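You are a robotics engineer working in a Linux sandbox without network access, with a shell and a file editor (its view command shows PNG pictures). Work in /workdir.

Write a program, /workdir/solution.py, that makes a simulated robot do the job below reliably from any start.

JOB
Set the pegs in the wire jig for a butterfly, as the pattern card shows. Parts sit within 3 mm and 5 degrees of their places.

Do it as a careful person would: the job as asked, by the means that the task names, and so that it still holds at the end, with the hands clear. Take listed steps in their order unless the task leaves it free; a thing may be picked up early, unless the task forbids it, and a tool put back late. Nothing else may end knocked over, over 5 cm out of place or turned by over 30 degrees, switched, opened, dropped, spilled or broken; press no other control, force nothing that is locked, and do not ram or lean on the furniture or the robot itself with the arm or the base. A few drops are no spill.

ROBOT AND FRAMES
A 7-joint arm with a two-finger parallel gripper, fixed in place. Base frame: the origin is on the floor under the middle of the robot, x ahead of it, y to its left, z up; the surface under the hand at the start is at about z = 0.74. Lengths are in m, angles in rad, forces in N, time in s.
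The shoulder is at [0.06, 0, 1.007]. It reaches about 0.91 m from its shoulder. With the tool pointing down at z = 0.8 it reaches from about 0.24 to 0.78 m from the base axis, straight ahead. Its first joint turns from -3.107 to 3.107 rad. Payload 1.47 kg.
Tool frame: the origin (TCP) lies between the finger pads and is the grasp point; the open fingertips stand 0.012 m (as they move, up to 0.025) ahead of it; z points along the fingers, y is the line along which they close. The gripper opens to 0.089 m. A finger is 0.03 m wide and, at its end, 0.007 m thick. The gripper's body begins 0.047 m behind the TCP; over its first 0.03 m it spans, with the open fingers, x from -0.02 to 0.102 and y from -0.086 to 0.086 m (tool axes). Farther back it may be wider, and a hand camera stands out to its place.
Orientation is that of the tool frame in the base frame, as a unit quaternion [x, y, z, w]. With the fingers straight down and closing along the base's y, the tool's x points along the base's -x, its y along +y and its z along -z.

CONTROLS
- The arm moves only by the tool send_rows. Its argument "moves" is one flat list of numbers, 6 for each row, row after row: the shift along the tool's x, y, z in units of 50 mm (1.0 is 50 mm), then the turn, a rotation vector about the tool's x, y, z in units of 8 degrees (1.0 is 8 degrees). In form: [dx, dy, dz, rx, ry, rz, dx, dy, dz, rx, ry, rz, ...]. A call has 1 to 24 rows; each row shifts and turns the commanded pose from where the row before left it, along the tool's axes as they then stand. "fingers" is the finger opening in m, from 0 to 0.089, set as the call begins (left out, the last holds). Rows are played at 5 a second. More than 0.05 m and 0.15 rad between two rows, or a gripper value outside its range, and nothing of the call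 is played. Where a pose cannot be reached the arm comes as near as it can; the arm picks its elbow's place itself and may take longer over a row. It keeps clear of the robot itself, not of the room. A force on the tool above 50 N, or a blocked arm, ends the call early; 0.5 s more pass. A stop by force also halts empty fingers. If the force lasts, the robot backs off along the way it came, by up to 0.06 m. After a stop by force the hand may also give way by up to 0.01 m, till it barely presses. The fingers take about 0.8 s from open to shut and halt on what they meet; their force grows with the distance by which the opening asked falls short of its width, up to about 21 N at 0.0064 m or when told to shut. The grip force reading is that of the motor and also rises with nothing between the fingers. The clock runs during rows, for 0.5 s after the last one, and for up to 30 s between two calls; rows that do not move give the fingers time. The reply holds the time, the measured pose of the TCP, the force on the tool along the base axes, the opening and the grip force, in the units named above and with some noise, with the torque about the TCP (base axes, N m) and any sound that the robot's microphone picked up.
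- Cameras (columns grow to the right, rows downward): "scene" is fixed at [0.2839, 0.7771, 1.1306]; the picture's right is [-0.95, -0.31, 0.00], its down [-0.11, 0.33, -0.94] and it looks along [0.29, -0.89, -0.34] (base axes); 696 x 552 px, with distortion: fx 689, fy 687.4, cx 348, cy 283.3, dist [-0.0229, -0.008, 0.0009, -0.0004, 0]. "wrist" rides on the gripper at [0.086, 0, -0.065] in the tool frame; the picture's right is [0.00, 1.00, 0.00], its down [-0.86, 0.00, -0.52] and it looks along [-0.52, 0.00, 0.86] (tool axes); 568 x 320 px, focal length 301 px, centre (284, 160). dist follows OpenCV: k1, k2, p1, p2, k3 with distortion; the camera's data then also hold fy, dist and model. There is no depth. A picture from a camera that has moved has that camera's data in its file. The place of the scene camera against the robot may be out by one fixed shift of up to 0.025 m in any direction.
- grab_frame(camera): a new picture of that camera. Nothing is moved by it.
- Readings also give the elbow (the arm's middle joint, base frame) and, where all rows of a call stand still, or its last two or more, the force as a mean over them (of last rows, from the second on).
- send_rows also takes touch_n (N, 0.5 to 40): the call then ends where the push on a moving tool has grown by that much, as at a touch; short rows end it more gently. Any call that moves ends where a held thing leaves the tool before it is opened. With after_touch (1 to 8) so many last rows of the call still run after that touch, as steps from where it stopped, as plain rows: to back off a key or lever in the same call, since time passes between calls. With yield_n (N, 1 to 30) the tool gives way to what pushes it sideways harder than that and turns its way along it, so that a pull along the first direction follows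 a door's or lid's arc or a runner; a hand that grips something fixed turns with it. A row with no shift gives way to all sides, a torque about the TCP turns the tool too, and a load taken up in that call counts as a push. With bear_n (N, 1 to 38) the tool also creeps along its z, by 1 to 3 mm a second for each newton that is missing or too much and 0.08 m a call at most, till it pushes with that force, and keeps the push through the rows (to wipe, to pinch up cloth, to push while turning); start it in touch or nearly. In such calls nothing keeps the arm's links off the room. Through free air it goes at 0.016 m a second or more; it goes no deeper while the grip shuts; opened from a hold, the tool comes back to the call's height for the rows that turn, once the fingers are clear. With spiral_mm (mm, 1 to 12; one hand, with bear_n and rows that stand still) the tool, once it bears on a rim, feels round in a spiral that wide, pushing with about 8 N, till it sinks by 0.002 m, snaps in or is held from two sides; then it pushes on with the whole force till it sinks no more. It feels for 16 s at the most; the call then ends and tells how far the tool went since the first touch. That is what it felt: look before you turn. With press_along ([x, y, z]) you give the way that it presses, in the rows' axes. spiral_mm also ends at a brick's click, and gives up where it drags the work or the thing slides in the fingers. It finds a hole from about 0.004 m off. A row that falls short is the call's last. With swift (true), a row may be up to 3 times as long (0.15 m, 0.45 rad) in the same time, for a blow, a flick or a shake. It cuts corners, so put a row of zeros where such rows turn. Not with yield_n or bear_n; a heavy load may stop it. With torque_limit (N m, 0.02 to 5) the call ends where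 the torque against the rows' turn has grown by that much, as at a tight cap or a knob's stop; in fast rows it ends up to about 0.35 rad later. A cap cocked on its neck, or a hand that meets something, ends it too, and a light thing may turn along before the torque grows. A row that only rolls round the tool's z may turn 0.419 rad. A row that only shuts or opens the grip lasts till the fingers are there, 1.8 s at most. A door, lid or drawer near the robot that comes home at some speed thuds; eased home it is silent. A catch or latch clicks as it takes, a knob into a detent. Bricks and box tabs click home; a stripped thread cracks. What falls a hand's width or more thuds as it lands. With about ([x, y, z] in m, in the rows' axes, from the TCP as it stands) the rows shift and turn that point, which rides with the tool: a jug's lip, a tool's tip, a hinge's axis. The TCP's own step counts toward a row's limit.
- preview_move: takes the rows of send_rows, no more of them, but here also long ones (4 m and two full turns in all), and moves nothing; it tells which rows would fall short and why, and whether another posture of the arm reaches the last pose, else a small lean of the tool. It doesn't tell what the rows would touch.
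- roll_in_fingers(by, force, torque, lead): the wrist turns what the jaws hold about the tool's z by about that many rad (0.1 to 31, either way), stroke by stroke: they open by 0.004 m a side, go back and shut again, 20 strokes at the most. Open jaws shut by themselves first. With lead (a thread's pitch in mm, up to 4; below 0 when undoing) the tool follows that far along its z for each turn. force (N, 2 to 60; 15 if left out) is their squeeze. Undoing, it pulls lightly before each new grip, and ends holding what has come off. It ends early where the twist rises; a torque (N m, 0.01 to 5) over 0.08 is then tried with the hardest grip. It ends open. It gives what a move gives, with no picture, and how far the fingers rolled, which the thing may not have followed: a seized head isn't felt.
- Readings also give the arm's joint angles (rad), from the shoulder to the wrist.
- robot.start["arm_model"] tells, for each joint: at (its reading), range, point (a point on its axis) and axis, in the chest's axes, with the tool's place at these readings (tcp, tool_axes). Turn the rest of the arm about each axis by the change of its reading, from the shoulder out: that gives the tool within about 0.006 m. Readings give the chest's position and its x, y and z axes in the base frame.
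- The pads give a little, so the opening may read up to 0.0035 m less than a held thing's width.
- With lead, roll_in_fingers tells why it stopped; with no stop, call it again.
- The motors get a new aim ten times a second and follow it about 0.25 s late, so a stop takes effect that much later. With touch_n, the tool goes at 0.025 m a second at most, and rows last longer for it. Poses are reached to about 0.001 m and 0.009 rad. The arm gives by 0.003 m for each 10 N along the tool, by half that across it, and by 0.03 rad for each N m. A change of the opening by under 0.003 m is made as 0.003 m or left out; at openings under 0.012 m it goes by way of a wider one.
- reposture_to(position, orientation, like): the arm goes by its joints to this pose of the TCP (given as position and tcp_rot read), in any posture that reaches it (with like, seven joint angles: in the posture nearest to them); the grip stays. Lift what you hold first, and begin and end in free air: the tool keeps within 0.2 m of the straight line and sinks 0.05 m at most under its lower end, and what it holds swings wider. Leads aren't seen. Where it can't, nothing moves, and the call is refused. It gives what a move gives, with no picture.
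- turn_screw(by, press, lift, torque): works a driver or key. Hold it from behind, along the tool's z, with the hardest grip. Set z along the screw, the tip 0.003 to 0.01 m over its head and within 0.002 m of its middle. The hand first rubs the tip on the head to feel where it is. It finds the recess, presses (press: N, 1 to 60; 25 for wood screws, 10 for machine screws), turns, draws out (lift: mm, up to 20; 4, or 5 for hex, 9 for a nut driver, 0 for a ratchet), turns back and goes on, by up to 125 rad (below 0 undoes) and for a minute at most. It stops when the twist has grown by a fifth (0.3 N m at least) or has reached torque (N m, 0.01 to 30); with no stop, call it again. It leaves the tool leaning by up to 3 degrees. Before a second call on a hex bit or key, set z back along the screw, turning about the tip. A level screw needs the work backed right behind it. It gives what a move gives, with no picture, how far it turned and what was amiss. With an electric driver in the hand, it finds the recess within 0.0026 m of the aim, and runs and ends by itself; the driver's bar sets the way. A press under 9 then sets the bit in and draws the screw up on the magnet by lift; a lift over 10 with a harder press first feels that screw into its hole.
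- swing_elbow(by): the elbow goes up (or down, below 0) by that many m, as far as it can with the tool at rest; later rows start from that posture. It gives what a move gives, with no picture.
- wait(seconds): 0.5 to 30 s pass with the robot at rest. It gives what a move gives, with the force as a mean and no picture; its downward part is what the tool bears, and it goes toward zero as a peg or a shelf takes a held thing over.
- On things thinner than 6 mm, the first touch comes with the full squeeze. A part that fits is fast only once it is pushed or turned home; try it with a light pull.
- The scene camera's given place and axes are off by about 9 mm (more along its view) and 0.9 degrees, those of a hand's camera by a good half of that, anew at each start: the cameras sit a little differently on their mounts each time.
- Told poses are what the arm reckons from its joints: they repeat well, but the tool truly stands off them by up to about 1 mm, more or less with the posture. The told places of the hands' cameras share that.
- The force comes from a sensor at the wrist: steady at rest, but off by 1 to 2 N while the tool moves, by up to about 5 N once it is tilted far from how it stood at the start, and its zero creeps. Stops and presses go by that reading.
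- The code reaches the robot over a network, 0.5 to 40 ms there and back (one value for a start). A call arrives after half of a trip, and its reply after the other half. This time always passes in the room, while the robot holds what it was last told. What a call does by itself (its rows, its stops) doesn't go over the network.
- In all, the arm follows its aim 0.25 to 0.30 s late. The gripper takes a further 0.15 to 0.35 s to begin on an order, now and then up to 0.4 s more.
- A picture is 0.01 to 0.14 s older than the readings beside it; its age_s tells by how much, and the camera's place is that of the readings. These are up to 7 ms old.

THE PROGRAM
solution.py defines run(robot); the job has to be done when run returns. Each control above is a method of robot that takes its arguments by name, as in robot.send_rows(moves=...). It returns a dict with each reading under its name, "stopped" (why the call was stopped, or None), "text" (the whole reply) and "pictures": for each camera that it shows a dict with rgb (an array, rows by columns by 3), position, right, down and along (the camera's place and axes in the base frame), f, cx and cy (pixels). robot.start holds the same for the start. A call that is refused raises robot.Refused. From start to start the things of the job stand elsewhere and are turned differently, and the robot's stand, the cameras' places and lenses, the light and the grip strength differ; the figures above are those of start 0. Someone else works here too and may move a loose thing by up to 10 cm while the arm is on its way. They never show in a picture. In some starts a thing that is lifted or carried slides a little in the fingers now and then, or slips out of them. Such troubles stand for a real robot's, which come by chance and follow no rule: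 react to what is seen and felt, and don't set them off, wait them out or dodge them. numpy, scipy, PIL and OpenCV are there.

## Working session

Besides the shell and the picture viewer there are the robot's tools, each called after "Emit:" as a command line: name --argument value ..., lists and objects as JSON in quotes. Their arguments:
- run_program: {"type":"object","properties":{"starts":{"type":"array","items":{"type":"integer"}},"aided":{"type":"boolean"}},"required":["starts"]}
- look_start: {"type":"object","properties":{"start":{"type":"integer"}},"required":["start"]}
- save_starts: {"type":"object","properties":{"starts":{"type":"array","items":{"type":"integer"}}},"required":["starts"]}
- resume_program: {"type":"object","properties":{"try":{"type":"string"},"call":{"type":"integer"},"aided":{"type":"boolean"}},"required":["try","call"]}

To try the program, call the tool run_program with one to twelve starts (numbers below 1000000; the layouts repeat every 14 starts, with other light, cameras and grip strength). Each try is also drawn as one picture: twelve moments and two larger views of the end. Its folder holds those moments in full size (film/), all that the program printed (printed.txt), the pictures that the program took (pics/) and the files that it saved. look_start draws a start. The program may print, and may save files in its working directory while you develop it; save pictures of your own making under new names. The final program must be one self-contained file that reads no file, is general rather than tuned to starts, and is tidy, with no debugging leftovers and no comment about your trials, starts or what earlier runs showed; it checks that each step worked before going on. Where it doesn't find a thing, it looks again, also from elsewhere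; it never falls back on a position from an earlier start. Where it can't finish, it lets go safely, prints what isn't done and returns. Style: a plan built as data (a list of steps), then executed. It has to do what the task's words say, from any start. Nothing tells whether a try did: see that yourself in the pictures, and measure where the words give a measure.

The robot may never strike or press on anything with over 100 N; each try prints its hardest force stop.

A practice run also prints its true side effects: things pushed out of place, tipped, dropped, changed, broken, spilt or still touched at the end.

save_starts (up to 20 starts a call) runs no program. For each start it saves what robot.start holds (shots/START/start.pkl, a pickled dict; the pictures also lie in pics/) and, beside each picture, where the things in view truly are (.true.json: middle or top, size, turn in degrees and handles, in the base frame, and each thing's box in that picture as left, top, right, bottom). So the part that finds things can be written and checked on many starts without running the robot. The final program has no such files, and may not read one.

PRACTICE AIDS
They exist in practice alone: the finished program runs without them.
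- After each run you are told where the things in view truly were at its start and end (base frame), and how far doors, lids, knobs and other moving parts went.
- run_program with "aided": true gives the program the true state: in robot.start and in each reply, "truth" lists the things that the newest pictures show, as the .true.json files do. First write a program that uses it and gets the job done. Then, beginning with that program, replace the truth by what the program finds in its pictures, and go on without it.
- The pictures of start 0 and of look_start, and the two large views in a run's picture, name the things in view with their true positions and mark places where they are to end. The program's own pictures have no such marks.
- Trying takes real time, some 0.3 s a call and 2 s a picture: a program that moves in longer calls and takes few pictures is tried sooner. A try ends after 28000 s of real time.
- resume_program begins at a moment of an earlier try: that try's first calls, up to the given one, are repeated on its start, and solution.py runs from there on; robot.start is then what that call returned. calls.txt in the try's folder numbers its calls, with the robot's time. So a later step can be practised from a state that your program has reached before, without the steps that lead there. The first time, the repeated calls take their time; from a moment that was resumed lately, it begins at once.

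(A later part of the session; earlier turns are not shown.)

View /workdir/v/s_a.png

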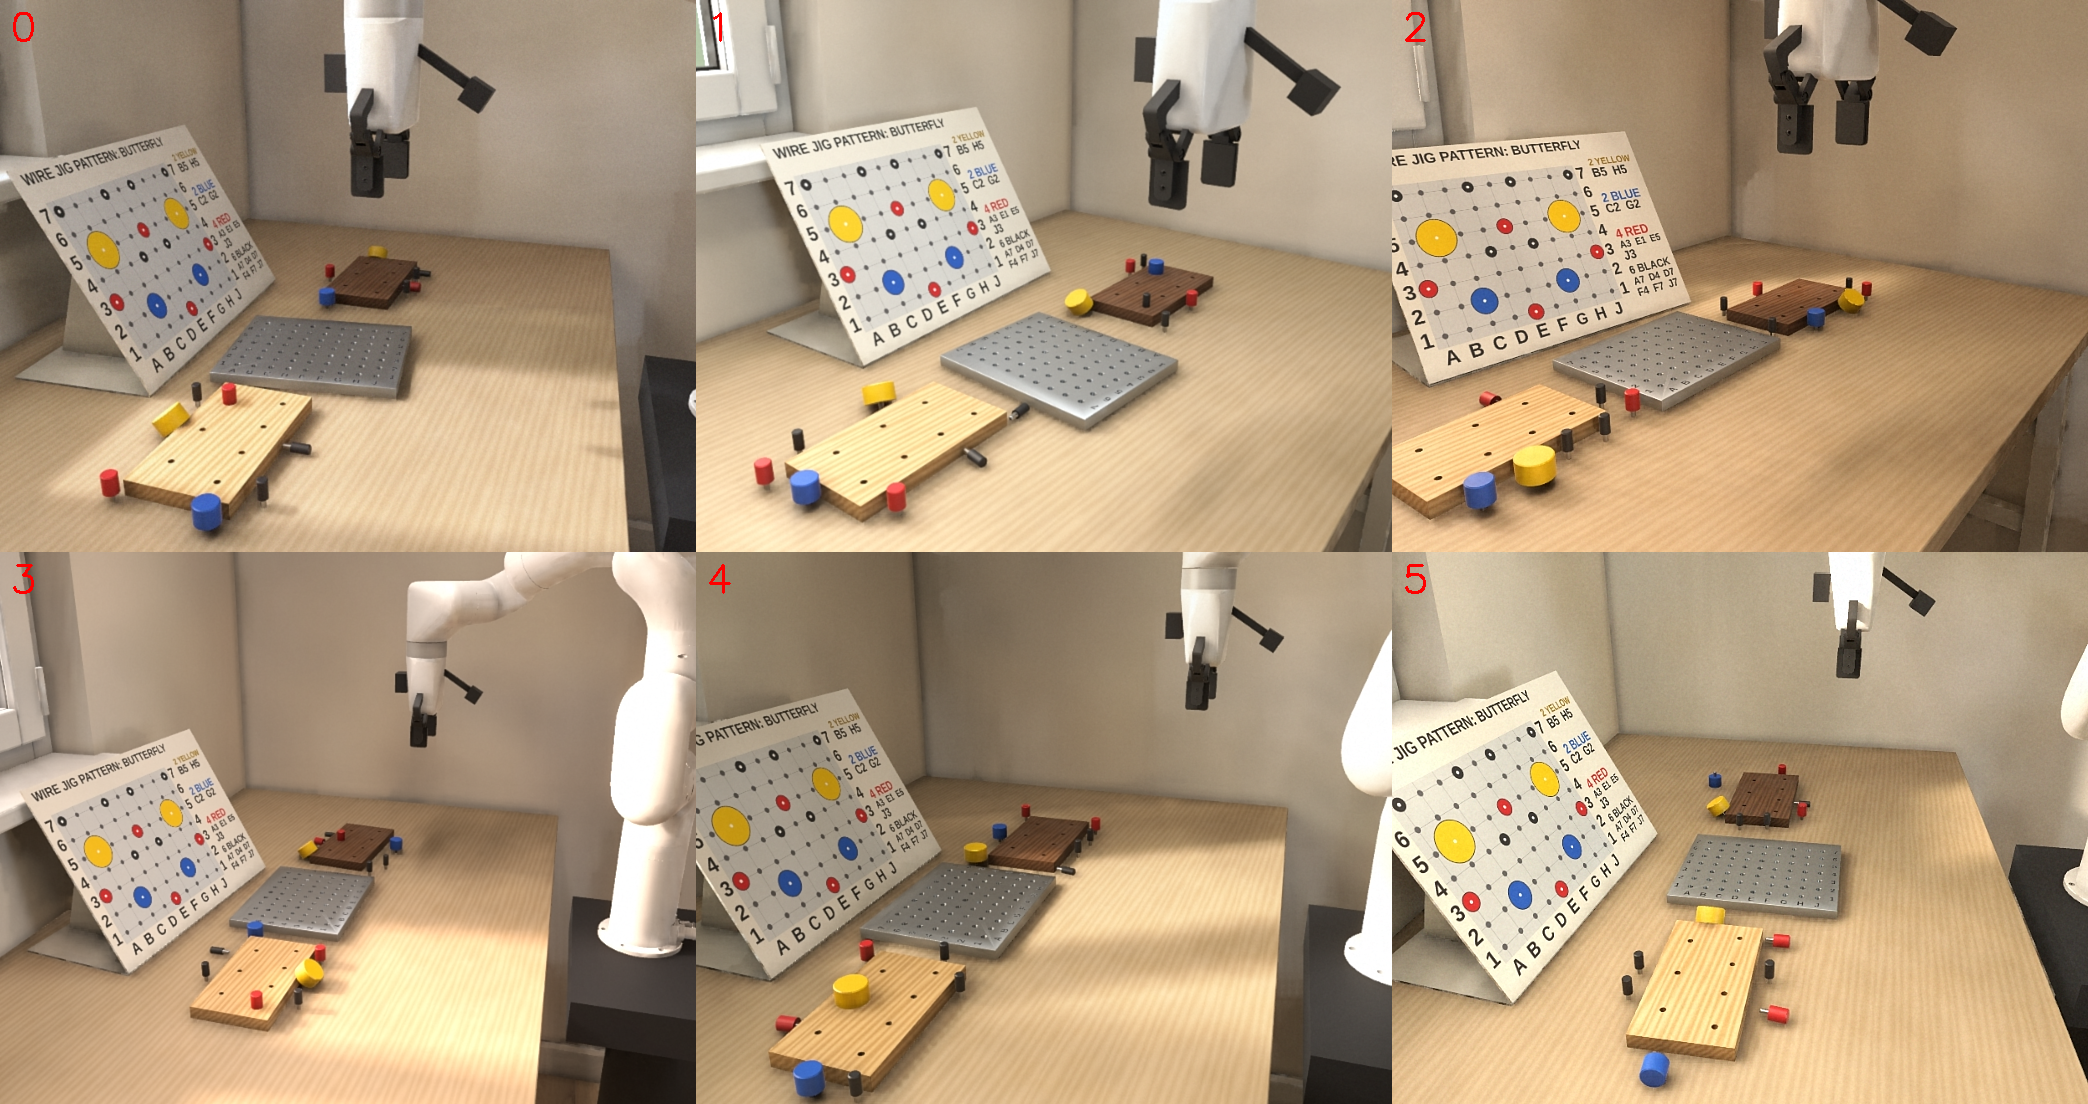

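View /workdir/v/s_b.png

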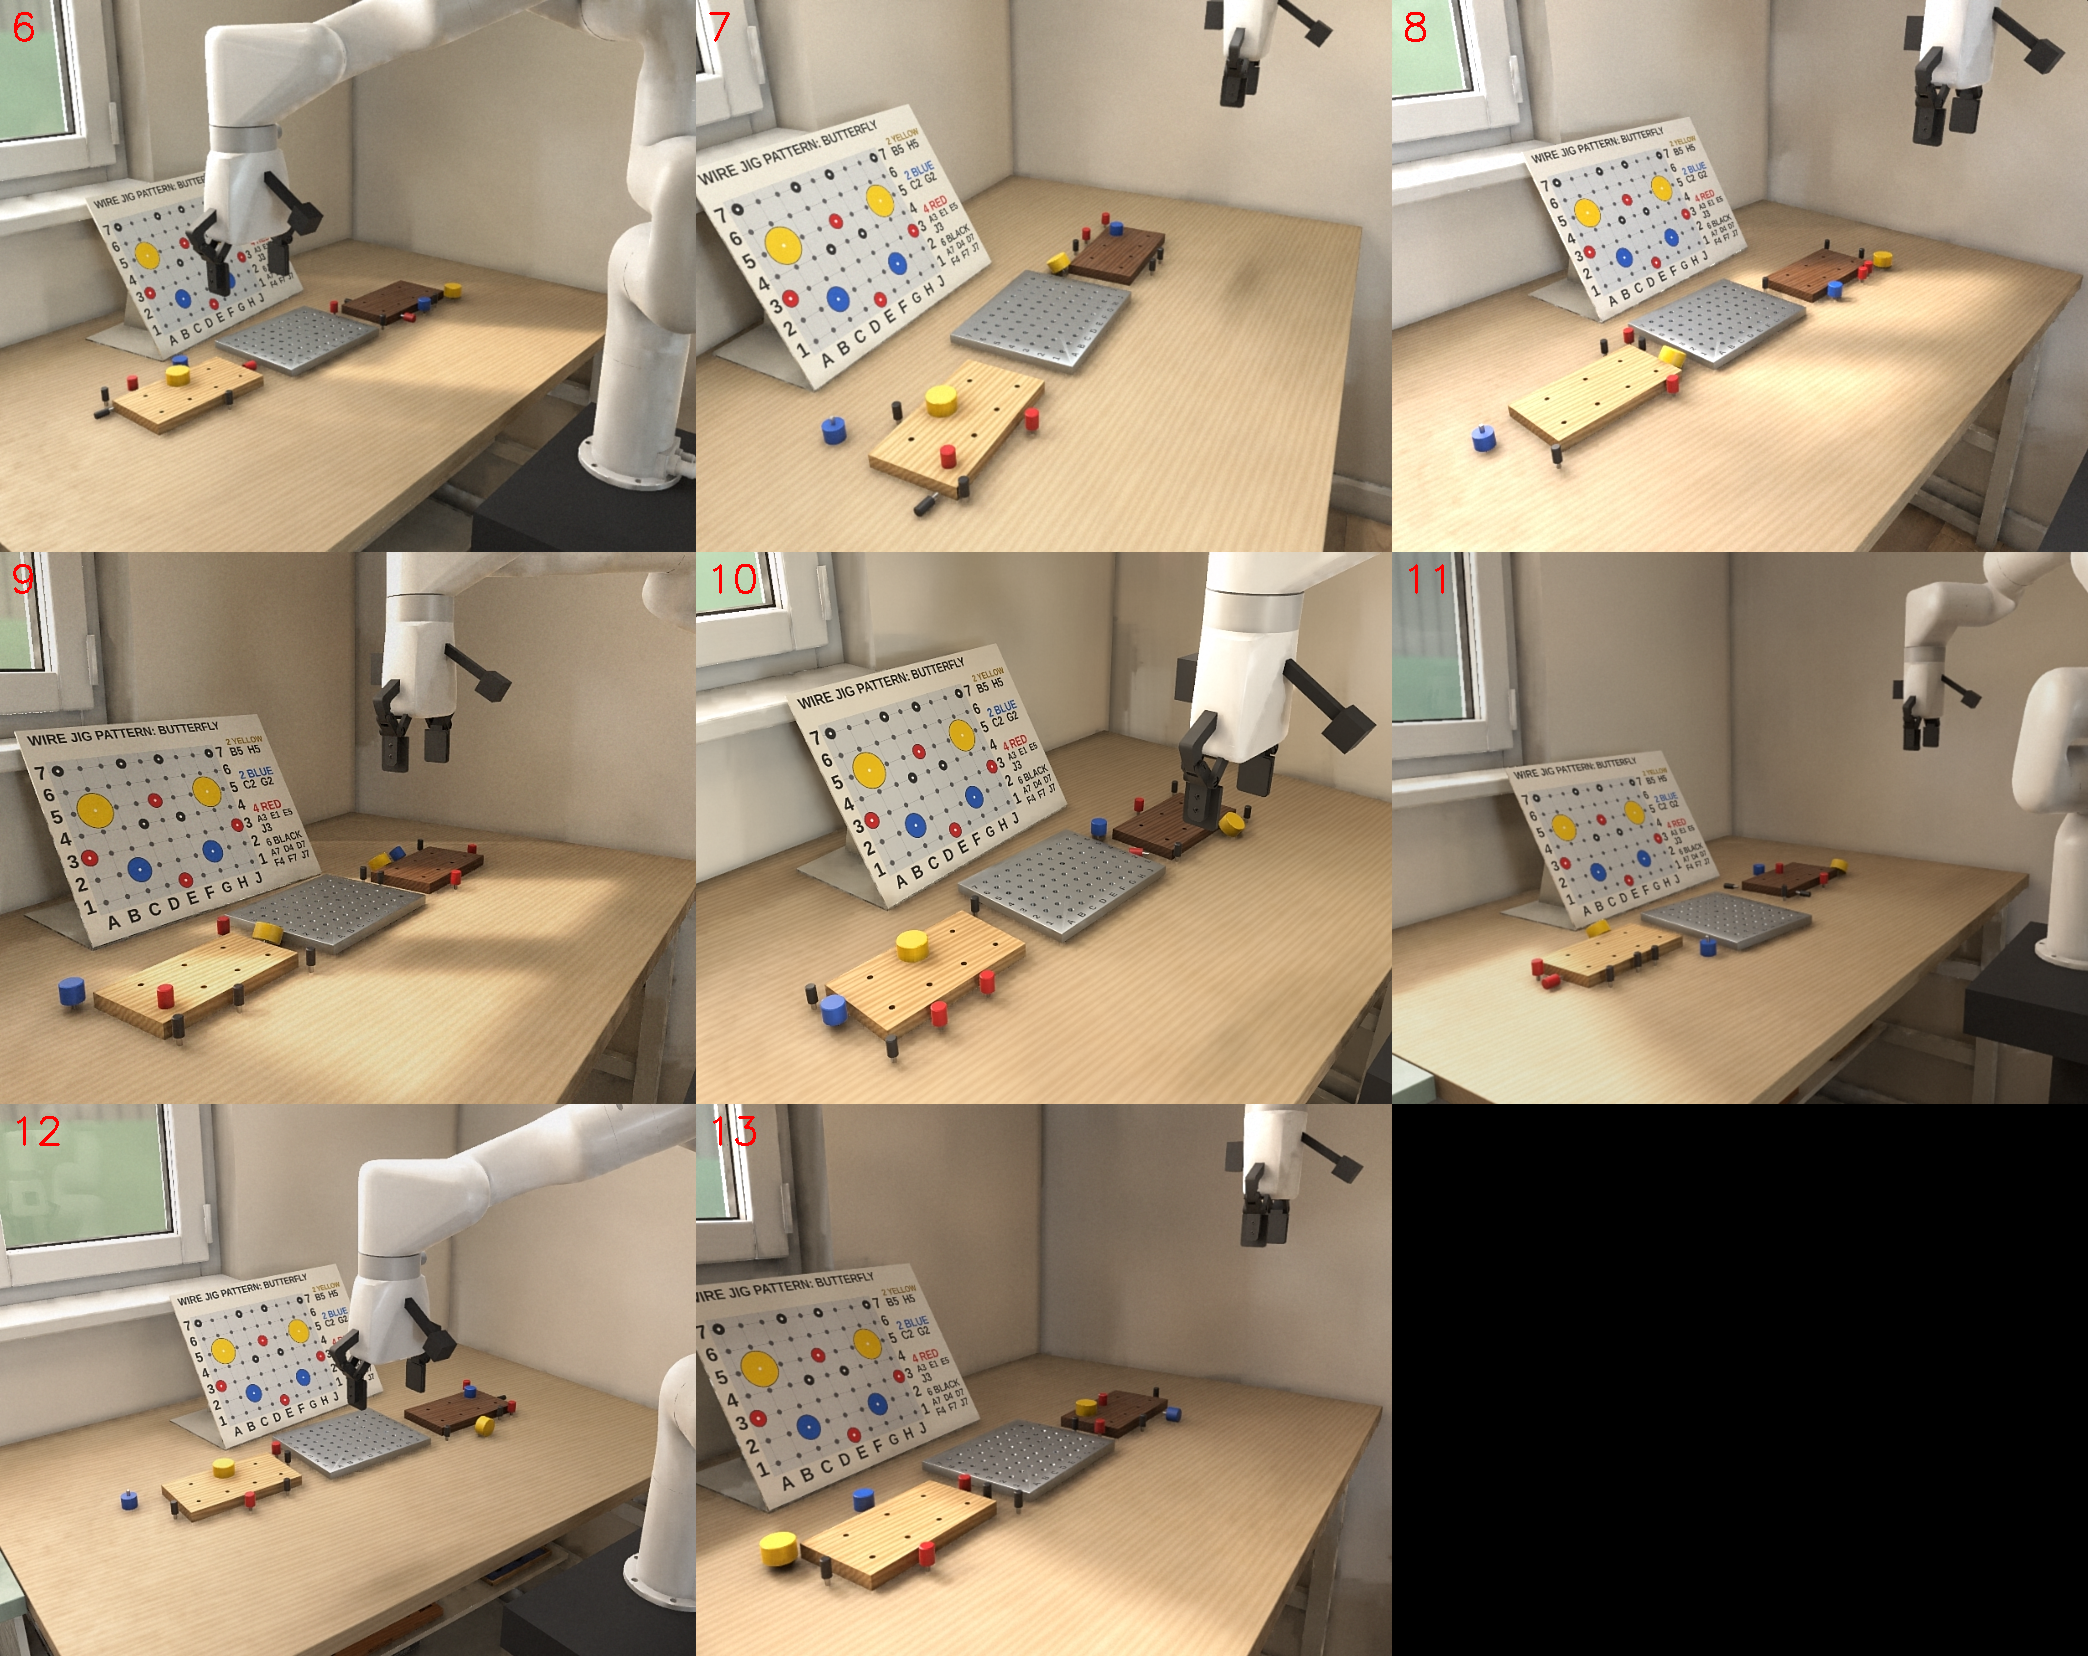

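View /workdir/v/w.png

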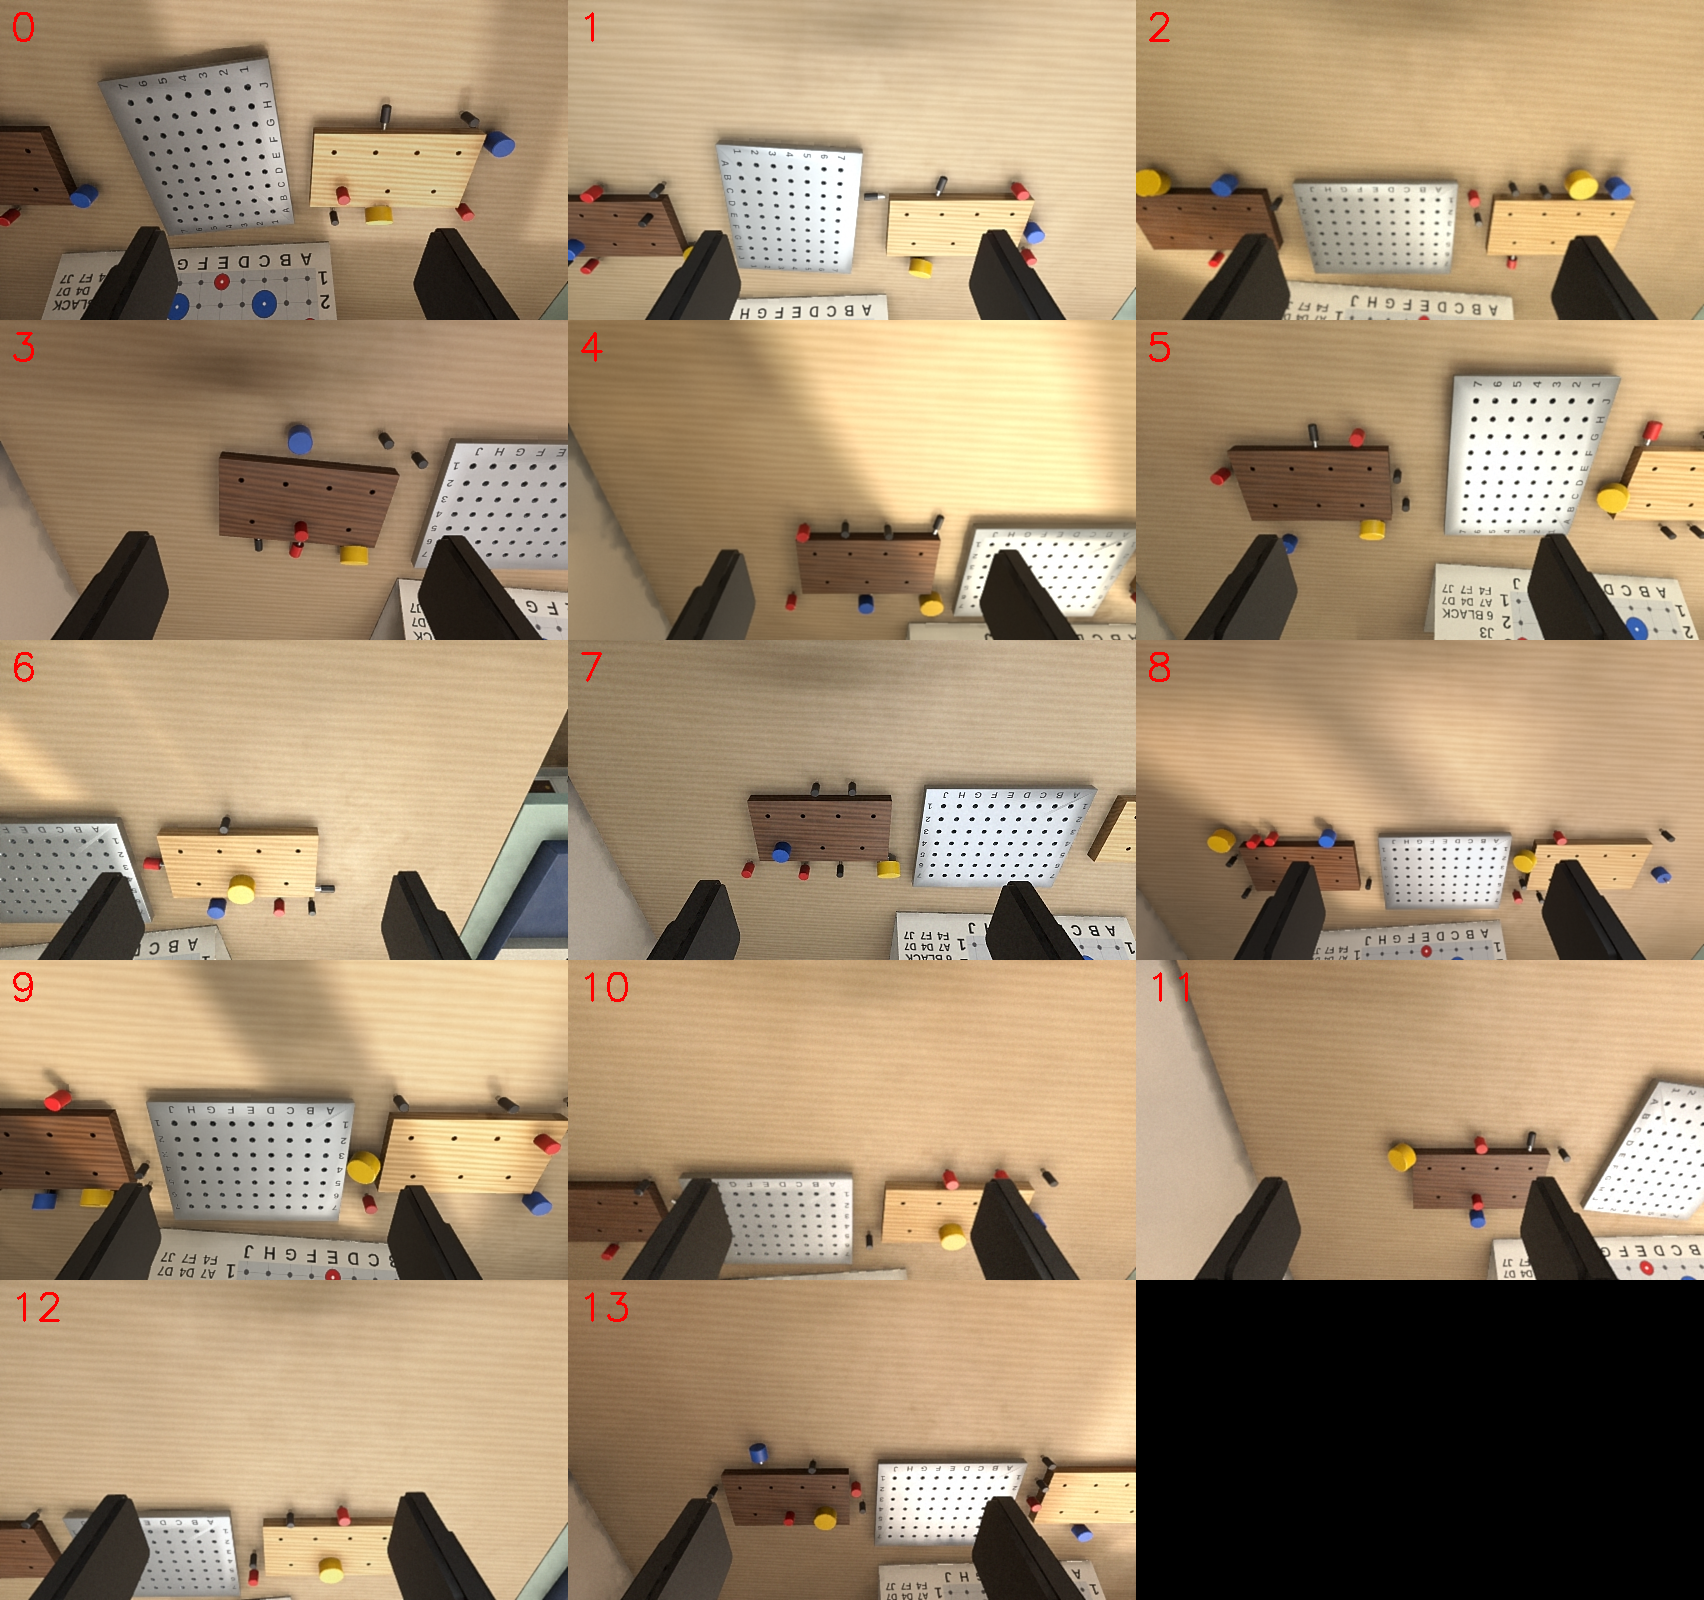

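```bash
cd /workdir
cat > solution.py <<'E'
import numpy as np, time, os, sys, pickle
from scipy.spatial.transform import Rotation as Rot

def pose(r):
    return np.array(r['position'],float), Rot.from_quat(r['tcp_rot']).as_matrix()

def rows_to(p0,R0,p1,R1,step=0.04,ang=0.13):
    rv=Rot.from_matrix(R0.T@R1).as_rotvec()
    n=int(max(1,np.ceil(np.linalg.norm(p1-p0)/step),np.ceil(np.linalg.norm(rv)/ang)))
    out=[];R=R0
    for i in range(n):
        out.append(list(R.T@(p1-p0)/n/0.05)+list(rv/n/np.radians(8)))
        R=R@Rot.from_rotvec(rv/n).as_matrix()
    return out
DOWN=np.diag([-1.,1,-1])
def run(robot):
    print(os.getcwd(), os.listdir('.'), sys.path, dir(robot))
    print(robot.start.keys())
    st={'r':robot.start}
    def go(p,R,**k):
        rows=rows_to(*pose(st['r']),np.array(p),R)
        for i in range(0,len(rows),24):
            t=time.time()
            st['r']=robot.send_rows(moves=[float(x) for r in rows[i:i+24] for x in r],**k)
            r=st['r']
            q,Q=pose(r)
            print('go',len(rows),'real',round(time.time()-t,2),'t',r['time'],np.round((q-p)*1000,1),np.round(Rot.from_matrix(Q@R.T).as_rotvec(),4),list(r.get('pictures',{}).keys()))
        return r
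    def pic(c='wrist'):
        t=time.time();r=robot.grab_frame(camera=c);print('pic',round(time.time()-t,2),r.get('time'));return r
    r=go([0.50,0.012,0.90],DOWN);print(r['text']);print(r.keys())
    r=pic();print(r['text']);print(r.keys()); print(r.get('truth'))
    go([0.55,0.012,0.82],DOWN);pic()
    Ry=Rot.from_euler('y',31,degrees=True).as_matrix()
    go([0.62,0.012,0.90],Ry@DOWN);pic();pic('scene')
    go([0.62,0.25,0.88],Ry@DOWN);pic()
    go([0.52,0.223,0.80],DOWN);pic()
    go([0.52,0.313,0.80],DOWN);pic();pic('scene')
    go([0.42,0.35,0.85],DOWN);pic('scene')
    print(robot.preview_move(moves=[-10,0,0,0,0,0]))
    go([0.42,0.35,0.85],DOWN,fingers=0.0);pic();pic('scene')
    go([0.42,0.35,0.85],Rot.from_euler('z',90,degrees=True).as_matrix()@DOWN,fingers=0.02);pic();pic('scene')
    go([0.42,0.35,0.85],Rot.from_euler('z',90,degrees=True).as_matrix()@DOWN,fingers=0.089);pic();pic('scene')
    go([0.42,0.0,0.85],DOWN)
    for w in [0.089,0.06,0.045,0.036,0.025,0.016,0.011,0.0]:
        go([0.42,0.0,0.775],DOWN,fingers=w)
        st['r']=robot.send_rows(moves=[0]*6*5)
        r=st['r']=robot.send_rows(moves=[0,0,0.04,0,0,0]*15,touch_n=3)
        print('touch',w,r['gripper_width'],r['position'],r['wrist_force'],r['stopped'],r['time'])
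        r=st['r']=robot.wait(seconds=0.5)
        print('   ',r['position'],r['wrist_force'],r['wrist_torque'])
    go([0.42,0.0,0.85],DOWN)
E
```

```text
(no output)
```

Emit:
run_program --starts '[0]' --aided true

```text
start 0: the program ran to its end; ended at 69 s after 60 calls; force stops 0; side effects: none; picture: runs/003_start0/film.png
truly, at the start (base frame, m): wire jig middle [0.575, 0.012, 0.748], turned -172.0 degrees; yellow jig peg middle [0.654, 0.235, 0.755], turned -58.0 degrees; yellow jig peg middle [0.613, -0.392, 0.755], turned 173.0 degrees; blue jig peg middle [0.625, -0.158, 0.755], turned -51.0 degrees; blue jig peg middle [0.545, 0.357, 0.755], turned -50.0 degrees; red jig peg middle [0.649, 0.35, 0.755], turned 117.0 degrees; red jig peg middle [0.663, -0.276, 0.755], turned 52.0 degrees; red jig peg middle [0.616, 0.18, 0.763], turned -90.0 degrees; red jig peg middle [0.518, -0.274, 0.748], turned 87.0 degrees; black jig peg middle [0.513, 0.313, 0.755], turned 140.0 degrees; black jig peg middle [0.518, -0.241, 0.755], turned -126.0 degrees; black jig peg middle [0.518, 0.223, 0.745], turned 93.0 degrees; black jig peg middle [0.518, -0.354, 0.745], turned 89.0 degrees; black jig peg middle [0.661, 0.174, 0.755], turned 23.0 degrees; black jig peg middle [0.518, -0.311, 0.755], turned -21.0 degrees; pale peg block middle [0.588, 0.24, 0.749], turned -90.0 degrees
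truly, at the end (base frame, m): wire jig middle [0.575, 0.012, 0.748], turned -172.0 degrees; yellow jig peg middle [0.654, 0.235, 0.755], turned -58.0 degrees; yellow jig peg middle [0.613, -0.392, 0.755], turned 173.0 degrees; blue jig peg middle [0.625, -0.158, 0.755], turned -51.0 degrees; blue jig peg middle [0.545, 0.357, 0.755], turned -50.0 degrees; red jig peg middle [0.649, 0.35, 0.755], turned 117.0 degrees; red jig peg middle [0.663, -0.276, 0.755], turned 52.0 degrees; red jig peg middle [0.616, 0.18, 0.763], turned -90.0 degrees; red jig peg middle [0.518, -0.274, 0.748], turned 87.0 degrees; black jig peg middle [0.513, 0.313, 0.755], turned 140.0 degrees; black jig peg middle [0.518, -0.241, 0.755], turned -126.0 degrees; black jig peg middle [0.518, 0.223, 0.745], turned 93.0 degrees; black jig peg middle [0.518, -0.354, 0.745], turned 89.0 degrees; black jig peg middle [0.661, 0.174, 0.755], turned 23.0 degrees; black jig peg middle [0.518, -0.311, 0.755], turned -21.0 degrees; pale peg block middle [0.588, 0.24, 0.749], turned -90.0 degrees
 [-0.2, 0.3, 0.9] [0.07, -0.01, 0.02]
go 1 real 0.46 t 28.2 [-0.7 -0.4 -0.4] [-0.002 -0.002  0.   ] []
touch 0.06 0.06 [0.4198, -0.0006, 0.7613] [-0.2, -0.4, 0.9] stopped in row 9: the force on the tool changed by as much as was asked; the commanded pose now lies on the row's line, as far along as the tool got 32.0
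    [0.4198, -0.0006, 0.7613] [0.0, -0.2, 0.7] [0.01, 0.01, 0.0]
go 1 real 0.47 t 34.3 [ 0.4 -0.  -0.1] [-0.002 -0.002  0.   ] []
touch 0.045 0.0448 [0.4205, -0.0, 0.7636] [-0.2, -0.4, 1.0] stopped in row 8: the force on the tool changed by as much as was asked; the commanded pose now lies on the row's line, as far along as the tool got 38.0
    [0.4205, -0.0, 0.7636] [0.1, -0.1, 0.8] [0.04, 0.01, 0.01]
go 1 real 0.46 t 40.3 [-0.3 -0.1  0.3] [0.006 0.    0.   ] []
touch 0.036 0.0361 [0.4198, -0.0001, 0.7646] [-0.4, -0.2, 0.8] stopped in row 7: the force on the tool changed by as much as was asked; the commanded pose now lies on the row's line, as far along as the tool got 43.8
    [0.4199, -0.0001, 0.7646] [-0.3, -0.1, 0.5] [0.01, -0.04, 0.0]
go 1 real 0.47 t 46.1 [-0.1  0.4  0.1] [-0.004  0.004  0.002] []
touch 0.025 0.0247 [0.4196, -0.0, 0.7654] [-0.2, -0.4, 0.8] stopped in row 7: the force on the tool changed by as much as was asked; the commanded pose now lies on the row's line, as far along as the tool got 49.5
    [0.4197, -0.0, 0.7654] [0.0, -0.3, 0.7] [0.06, 0.01, 0.01]
go 1 real 0.46 t 51.8 [-0.6  0.1  0. ] [-0.002 -0.004  0.002] []
touch 0.016 0.016 [0.4203, 0.0001, 0.7656] [-0.1, -0.3, 0.3] stopped in row 7: the force on the tool changed by as much as was asked; the commanded pose now lies on the row's line, as far along as the tool got 55.2
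    [0.4203, 0.0001, 0.7656] [0.1, -0.2, 0.2] [0.03, 0.0, 0.0]
go 1 real 0.46 t 57.5 [-0.7 -0.1 -0.2] [-0.004  0.006 -0.006] []
touch 0.011 0.0106 [0.4193, 0.0005, 0.7654] [-0.2, -0.2, 0.8] stopped in row 7: the force on the tool changed by as much as was asked; the commanded pose now lies on the row's line, as far along as the tool got 61.0
    [0.4194, 0.0003, 0.7654] [0.0, -0.2, 0.5] [0.03, 0.01, 0.01]
go 1 real 0.5 t 63.3 [-0.2 -0.2 -0.1] [ 0.    -0.004  0.002] []
touch 0.0 0.0 [0.4198, -0.0006, 0.7645] [0.0, -0.1, 0.6] stopped in row 7: the force on the tool changed by as much as was asked; the commanded pose now lies on the row's line, as far along as the tool got 66.8
    [0.4198, -0.0006, 0.7645] [-0.1, -0.3, 0.5] [0.05, 0.0, 0.0]
go 3 real 0.46 t 69.0 [0.4 0.5 0.6] [0.004 0.    0.002] []
```

```bash
cd /workdir; ls runs/003_start0 runs/003_start0/pics; cut -c1-700 runs/003_start0/printed.txt | head -75; head -8 runs/003_start0/calls.txt | cut -c1-200
```

```text
runs/003_start0:
calls.txt
film
film.png
pics
printed.txt
solution.py

runs/003_start0/pics:
000_scene.json
000_scene.png
000_wrist.json
000_wrist.png
002_wrist.json
002_wrist.png
004_wrist.json
004_wrist.png
006_wrist.json
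006_wrist.png
007_scene.json
007_scene.png
009_wrist.json
009_wrist.png
011_wrist.json
011_wrist.png
014_wrist.json
014_wrist.png
015_scene.json
015_scene.png
017_scene.json
017_scene.png
020_wrist.json
020_wrist.png
021_scene.json
021_scene.png
023_wrist.json
023_wrist.png
024_scene.json
024_scene.png
026_wrist.json
026_wrist.png
027_scene.json
027_scene.png
dict_keys(['stopped', 'text', 'time', 'position', 'tcp_rot', 'wrist_force', 'wrist_torque', 'gripper_width', 'grip_force', 'joint angles', 'elbow', 'chest position', 'chest axes', 'truth', 'pictures', 'arm_model'])
go 4 real 0.61 t 1.5 [-0.6 -0.5  0.2] [0.    0.    0.002] []
time: 1.5
position: [0.4994, 0.0115, 0.9002]
tcp_rot: [-0.001, 1.0, 0.0, 0.0]
wrist_force: [0.2, -0.1, 0.0]
wrist_torque: [0.01, 0.02, 0.0]
gripper_width: 0.0889
grip_force: 0.1
joint angles: [1.662, -0.656, -1.478, 2.213, -0.737, 1.126, -2.564]
elbow: [0.128, -0.169, 1.242]
joints allow a turn about the tool's z of: [6.109, -0.698]
chest position: [-0.0001, -0.0001, 1.0071]
chest axes: [[1.0, -0.0001, 0.0], [0.0001, 1.0, 0.0], [0.0, 0.0, 1.0]]
dict_keys(['stopped', 'text', 'time', 'position', 'tcp_rot', 'wrist_force', 'wrist_torque', 'gripper_width', 'grip_force', 'joint angles', 'elbow', "joints allow a turn about the tool's z of", 'chest position', 'chest axes', 'truth', 'pictures'])
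pic 0.44 None
taken
dict_keys(['stopped', 'text', 'taken', 'truth', 'pictures'])
[{'name': 'wire jig', 'centre': [0.575, 0.012, 0.748], 'size': [0.23, 0.186, 0.016], 'yaw': -172.0, 'tilt': 0, 'foot_top_z': [0.74, 0.756]}, {'name': 'yellow jig peg', 'centre': [0.654, 0.235, 0.755], 'size': [0.036, 0.036, 0.03], 'yaw': -58.0, 'tilt': 39, 'foot_top_z': [0.728, 0.783]}, {'name': 'yellow jig peg', 'centre': [0.613, -0.392, 0.755], 'size': [0.036, 0.036, 0.03], 'yaw': 173.0, 'tilt': 37, 'foot_top_z': [0.73, 0.779]}, {'name': 'blue jig peg', 'centre': [0.625, -0.158, 0.755], 'size': [0.025, 0.025, 0.03], 'yaw': -51.0, 'tilt': 0, 'foot_top_z': [0.74, 0.77]}, {'name': 'blue jig peg', 'centre': [0.545, 0.357, 0.755], 'size': [0.025, 0.025, 0.03], 'yaw': -50.0, 'tilt': 0, 'foot_top
go 3 real 0.43 t 2.7 [ 0.5 -0.8 -0.1] [0.    0.002 0.002] []
pic 0.44 None
go 5 real 0.64 t 4.4 [-0.4  1.3 -0.7] [ 0.0058 -0.0007 -0.0016] []
pic 0.35 None
pic 0.64 None
go 6 real 0.82 t 6.2 [  -0.7 -120.     8.8] [-0.003  -0.0026 -0.0033] []
pic 0.39 None
go 5 real 0.85 t 8.7 [0.4 0.4 0.4] [ 0.002  0.004 -0.004] []
pic 0.39 None
go 3 real 0.56 t 10.0 [-0.3 -0.2 -0.7] [-0.004 -0.006  0.006] []
pic 0.59 None
pic 0.64 None
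go 3 real 0.46 t 11.2 [ 0.3 -0.1  0.4] [ 0.004 -0.002 -0.002] []
pic 0.68 None
{'stopped': None, 'text': 'would fall short: row 1 (row 1: joint 1 at its end (1 is at the shoulder); short by 0.29 m and 0.0 rad; no clear posture reaches the last pose from here)', 'would fall short': 'row 1 (row 1: joint 1 at its end (1 is at the shoulder); short by 0.29 m and 0.0 rad; no clear posture reaches the last pose from here)', 'truth': [{'name': 'wire jig', 'centre': [0.575, 0.012, 0.748], 'size': [0.23, 0.186, 0.016], 'yaw': -172.0, 'tilt': 0, 'foot_top_z': [0.74, 0.756]}, {'name': 'yellow jig peg', 'centre': [0.654, 0.235, 0.755], 'size': [0.036, 0.036, 0.03], 'yaw': -58.0, 'tilt': 39, 'foot_top_z': [0.728, 0.783]}, {'name': 'blue jig peg', 'centre': [0.545, 0.357, 0.755], 'si
go 1 real 0.43 t 12.5 [-0.5  0.  -0.4] [-0.002 -0.002  0.   ] []
pic 0.29 None
pic 0.58 None
go 13 real 1.24 t 15.7 [-0.3  0.3  0. ] [ 0.0014  0.0042 -0.0594] []
pic 0.41 None
pic 0.69 None
go 1 real 0.51 t 17.2 [-0.6 -0.1 -0.3] [-0.0014  0.0042 -0.0594] []
pic 0.3 None
pic 0.64 None
go 12 real 1.04 t 20.2 [ 1.  -0.2 -0.2] [ 0.008 -0.006  0.   ] []
go 2 real 0.4 t 21.2 [-1.  -0.3 -0.6] [-0.006  0.008 -0.002] []
touch 0.089 0.0889 [0.4196, 0.0001, 0.7528] [-0.2, 0.0, 1.0] stopped in row 13: the force on the tool changed by as much as was asked; the commanded pose now lies on the row's line, as far along as the tool got 25.9
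    [0.4197, 0.0001, 0.7528] [-0.2, 0.3, 0.9] [0.07, -0.01, 0.02]
go 1 real 0.46 t 28.2 [-0.7 -0.4 -0.4] [-0.002 -0.002  0.   ] []
touch 0.06 0.06 [0.4198, -0.0006, 0.7613] [-0.2, -0.4, 0.9] stopped in row 9: the force on the tool changed by as much as was asked; the commanded pose now lies on the row's line, as far along as the tool got 32.0
    [0.4198, -0.0006, 0.7613] [0.0, -0.2, 0.7] [0.01, 0.01, 0.0]
go 1 real 0.47 t 34.3 [ 0.4 -0.  -0.1] [-0.002 -0.002  0.   ] []
touch 0.045 0.0448 [0.4205, -0.0, 0.7636] [-0.2, -0.4, 1.0] stopped in row 8: the force on the tool changed by as much as was asked; the commanded pose now lies on the row's line, as far along as the tool got 38.0
    [0.4205, -0.0, 0.7636] [0.1, -0.1, 0.8] [0.04, 0.01, 0.01]
go 1 real 0.46 t 40.3 [-0.3 -0.1  0.3] [0.006 0.    0.   ] []
touch 0.036 0.0361 [0.4198, -0.0001, 0.7646] [-0.4, -0.2, 0.8] stopped in row 7: the force on the tool changed by as much as was asked; the commanded pose now lies on the row's line, as far along as the tool got 43.8
    [0.4199, -0.0001, 0.7646] [-0.3, -0.1, 0.5] [0.01, -0.04, 0.0]
go 1 real 0.47 t 46.1 [-0.1  0.4  0.1] [-0.004  0.004  0.002] []
touch 0.025 0.0247 [0.4196, -0.0, 0.7654] [-0.2, -0.4, 0.8] stopped in row 7: the force on the tool changed by as much as was asked; the commanded pose now lies on the row's line, as far along as the tool got 49.5
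    [0.4197, -0.0, 0.7654] [0.0, -0.3, 0.7] [0.06, 0.01, 0.01]
go 1 real 0.46 t 51.8 [-0.6  0.1  0. ] [-0.002 -0.004  0.002] []
touch 0.016 0.016 [0.4203, 0.0001, 0.7656] [-0.1, -0.3, 0.3] stopped in row 7: the force on the tool changed by as much as was asked; the commanded pose now lies on the row's line, as far along as the tool got 55.2
    [0.4203, 0.0001, 0.7656] [0.1, -0.2, 0.2] [0.03, 0.0, 0.0]
go 1 real 0.46 t 57.5 [-0.7 -0.1 -0.2] [-0.004  0.006 -0.006] []
touch 0.011 0.0106 [0.4193, 0.0005, 0.7654] [-0.2, -0.2, 0.8] stopped in row 7: the force on the tool changed by as much as was asked; the commanded pose now lies on the row's line, as far along as the tool got 61.0
    [0.4194, 0.0003, 0.7654] [0.0, -0.2, 0.5] [0.03, 0.01, 0.01]
go 1 real 0.5 t 63.3 [-0.2 -0.2 -0.1] [ 0.    -0.004  0.002] []
touch 0.0 0.0 [0.4198, -0.0006, 0.7645] [0.0, -0.1, 0.6] stopped in row 7: the force on the tool changed by as much as was asked; the commanded pose now lies on the row's line, as far along as the tool got 66.8
    [0.4198, -0.0006, 0.7645] [-0.1, -0.3, 0.5] [0.05, 0.0, 0.0]
go 3 real 0.46 t 69.0 [0.4 0.5 0.6] [0.004 0.    0.002] []
1 1.5 s send_rows
2 1.5 s grab_frame
3 2.7 s send_rows
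4 2.7 s grab_frame
5 4.4 s send_rows
6 4.4 s grab_frame
7 4.5 s grab_frame
8 6.2 s send_rows
```

```bash
cd /workdir; cat > mg.py <<'E'
import sys,cv2,numpy as np
# mg.py out cols scale files...
out,c,s=sys.argv[1],int(sys.argv[2]),float(sys.argv[3])
l=[]
for f in sys.argv[4:]:
    crop=None
    if '@' in f: f,cr=f.split('@'); crop=[int(x) for x in cr.split(',')]
    im=cv2.imread(f)
    if crop: im=im[crop[1]:crop[3],crop[0]:crop[2]]
    im=cv2.resize(im,None,fx=s,fy=s,interpolation=cv2.INTER_CUBIC if s>1 else cv2.INTER_AREA)
    cv2.putText(im,f.split('/')[-1][:-4][:14],(4,14),0,0.5,(0,0,255),1); l.append(im)
H=max(i.shape[0] for i in l);W=max(i.shape[1] for i in l)
l=[np.pad(i,((0,H-i.shape[0]),(0,W-i.shape[1]),(0,0))) for i in l]
while len(l)%c: l.append(np.zeros_like(l[0]))
cv2.imwrite(out,np.vstack([np.hstack(l[i:i+c]) for i in range(0,len(l),c)]))
E
P=runs/003_start0/pics; python3 mg.py v/a.png 2 1.5 $P/002_wrist.png $P/004_wrist.png $P/006_wrist.png $P/009_wrist.png $P/011_wrist.png $P/014_wrist.png $P/020_wrist.png $P/023_wrist.png;  python3 mg.py v/b.png 3 1 $P/007_scene.png $P/015_scene.png $P/017_scene.png $P/021_scene.png $P/024_scene.png $P/027_scene.png
```

```text
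(no output)
```

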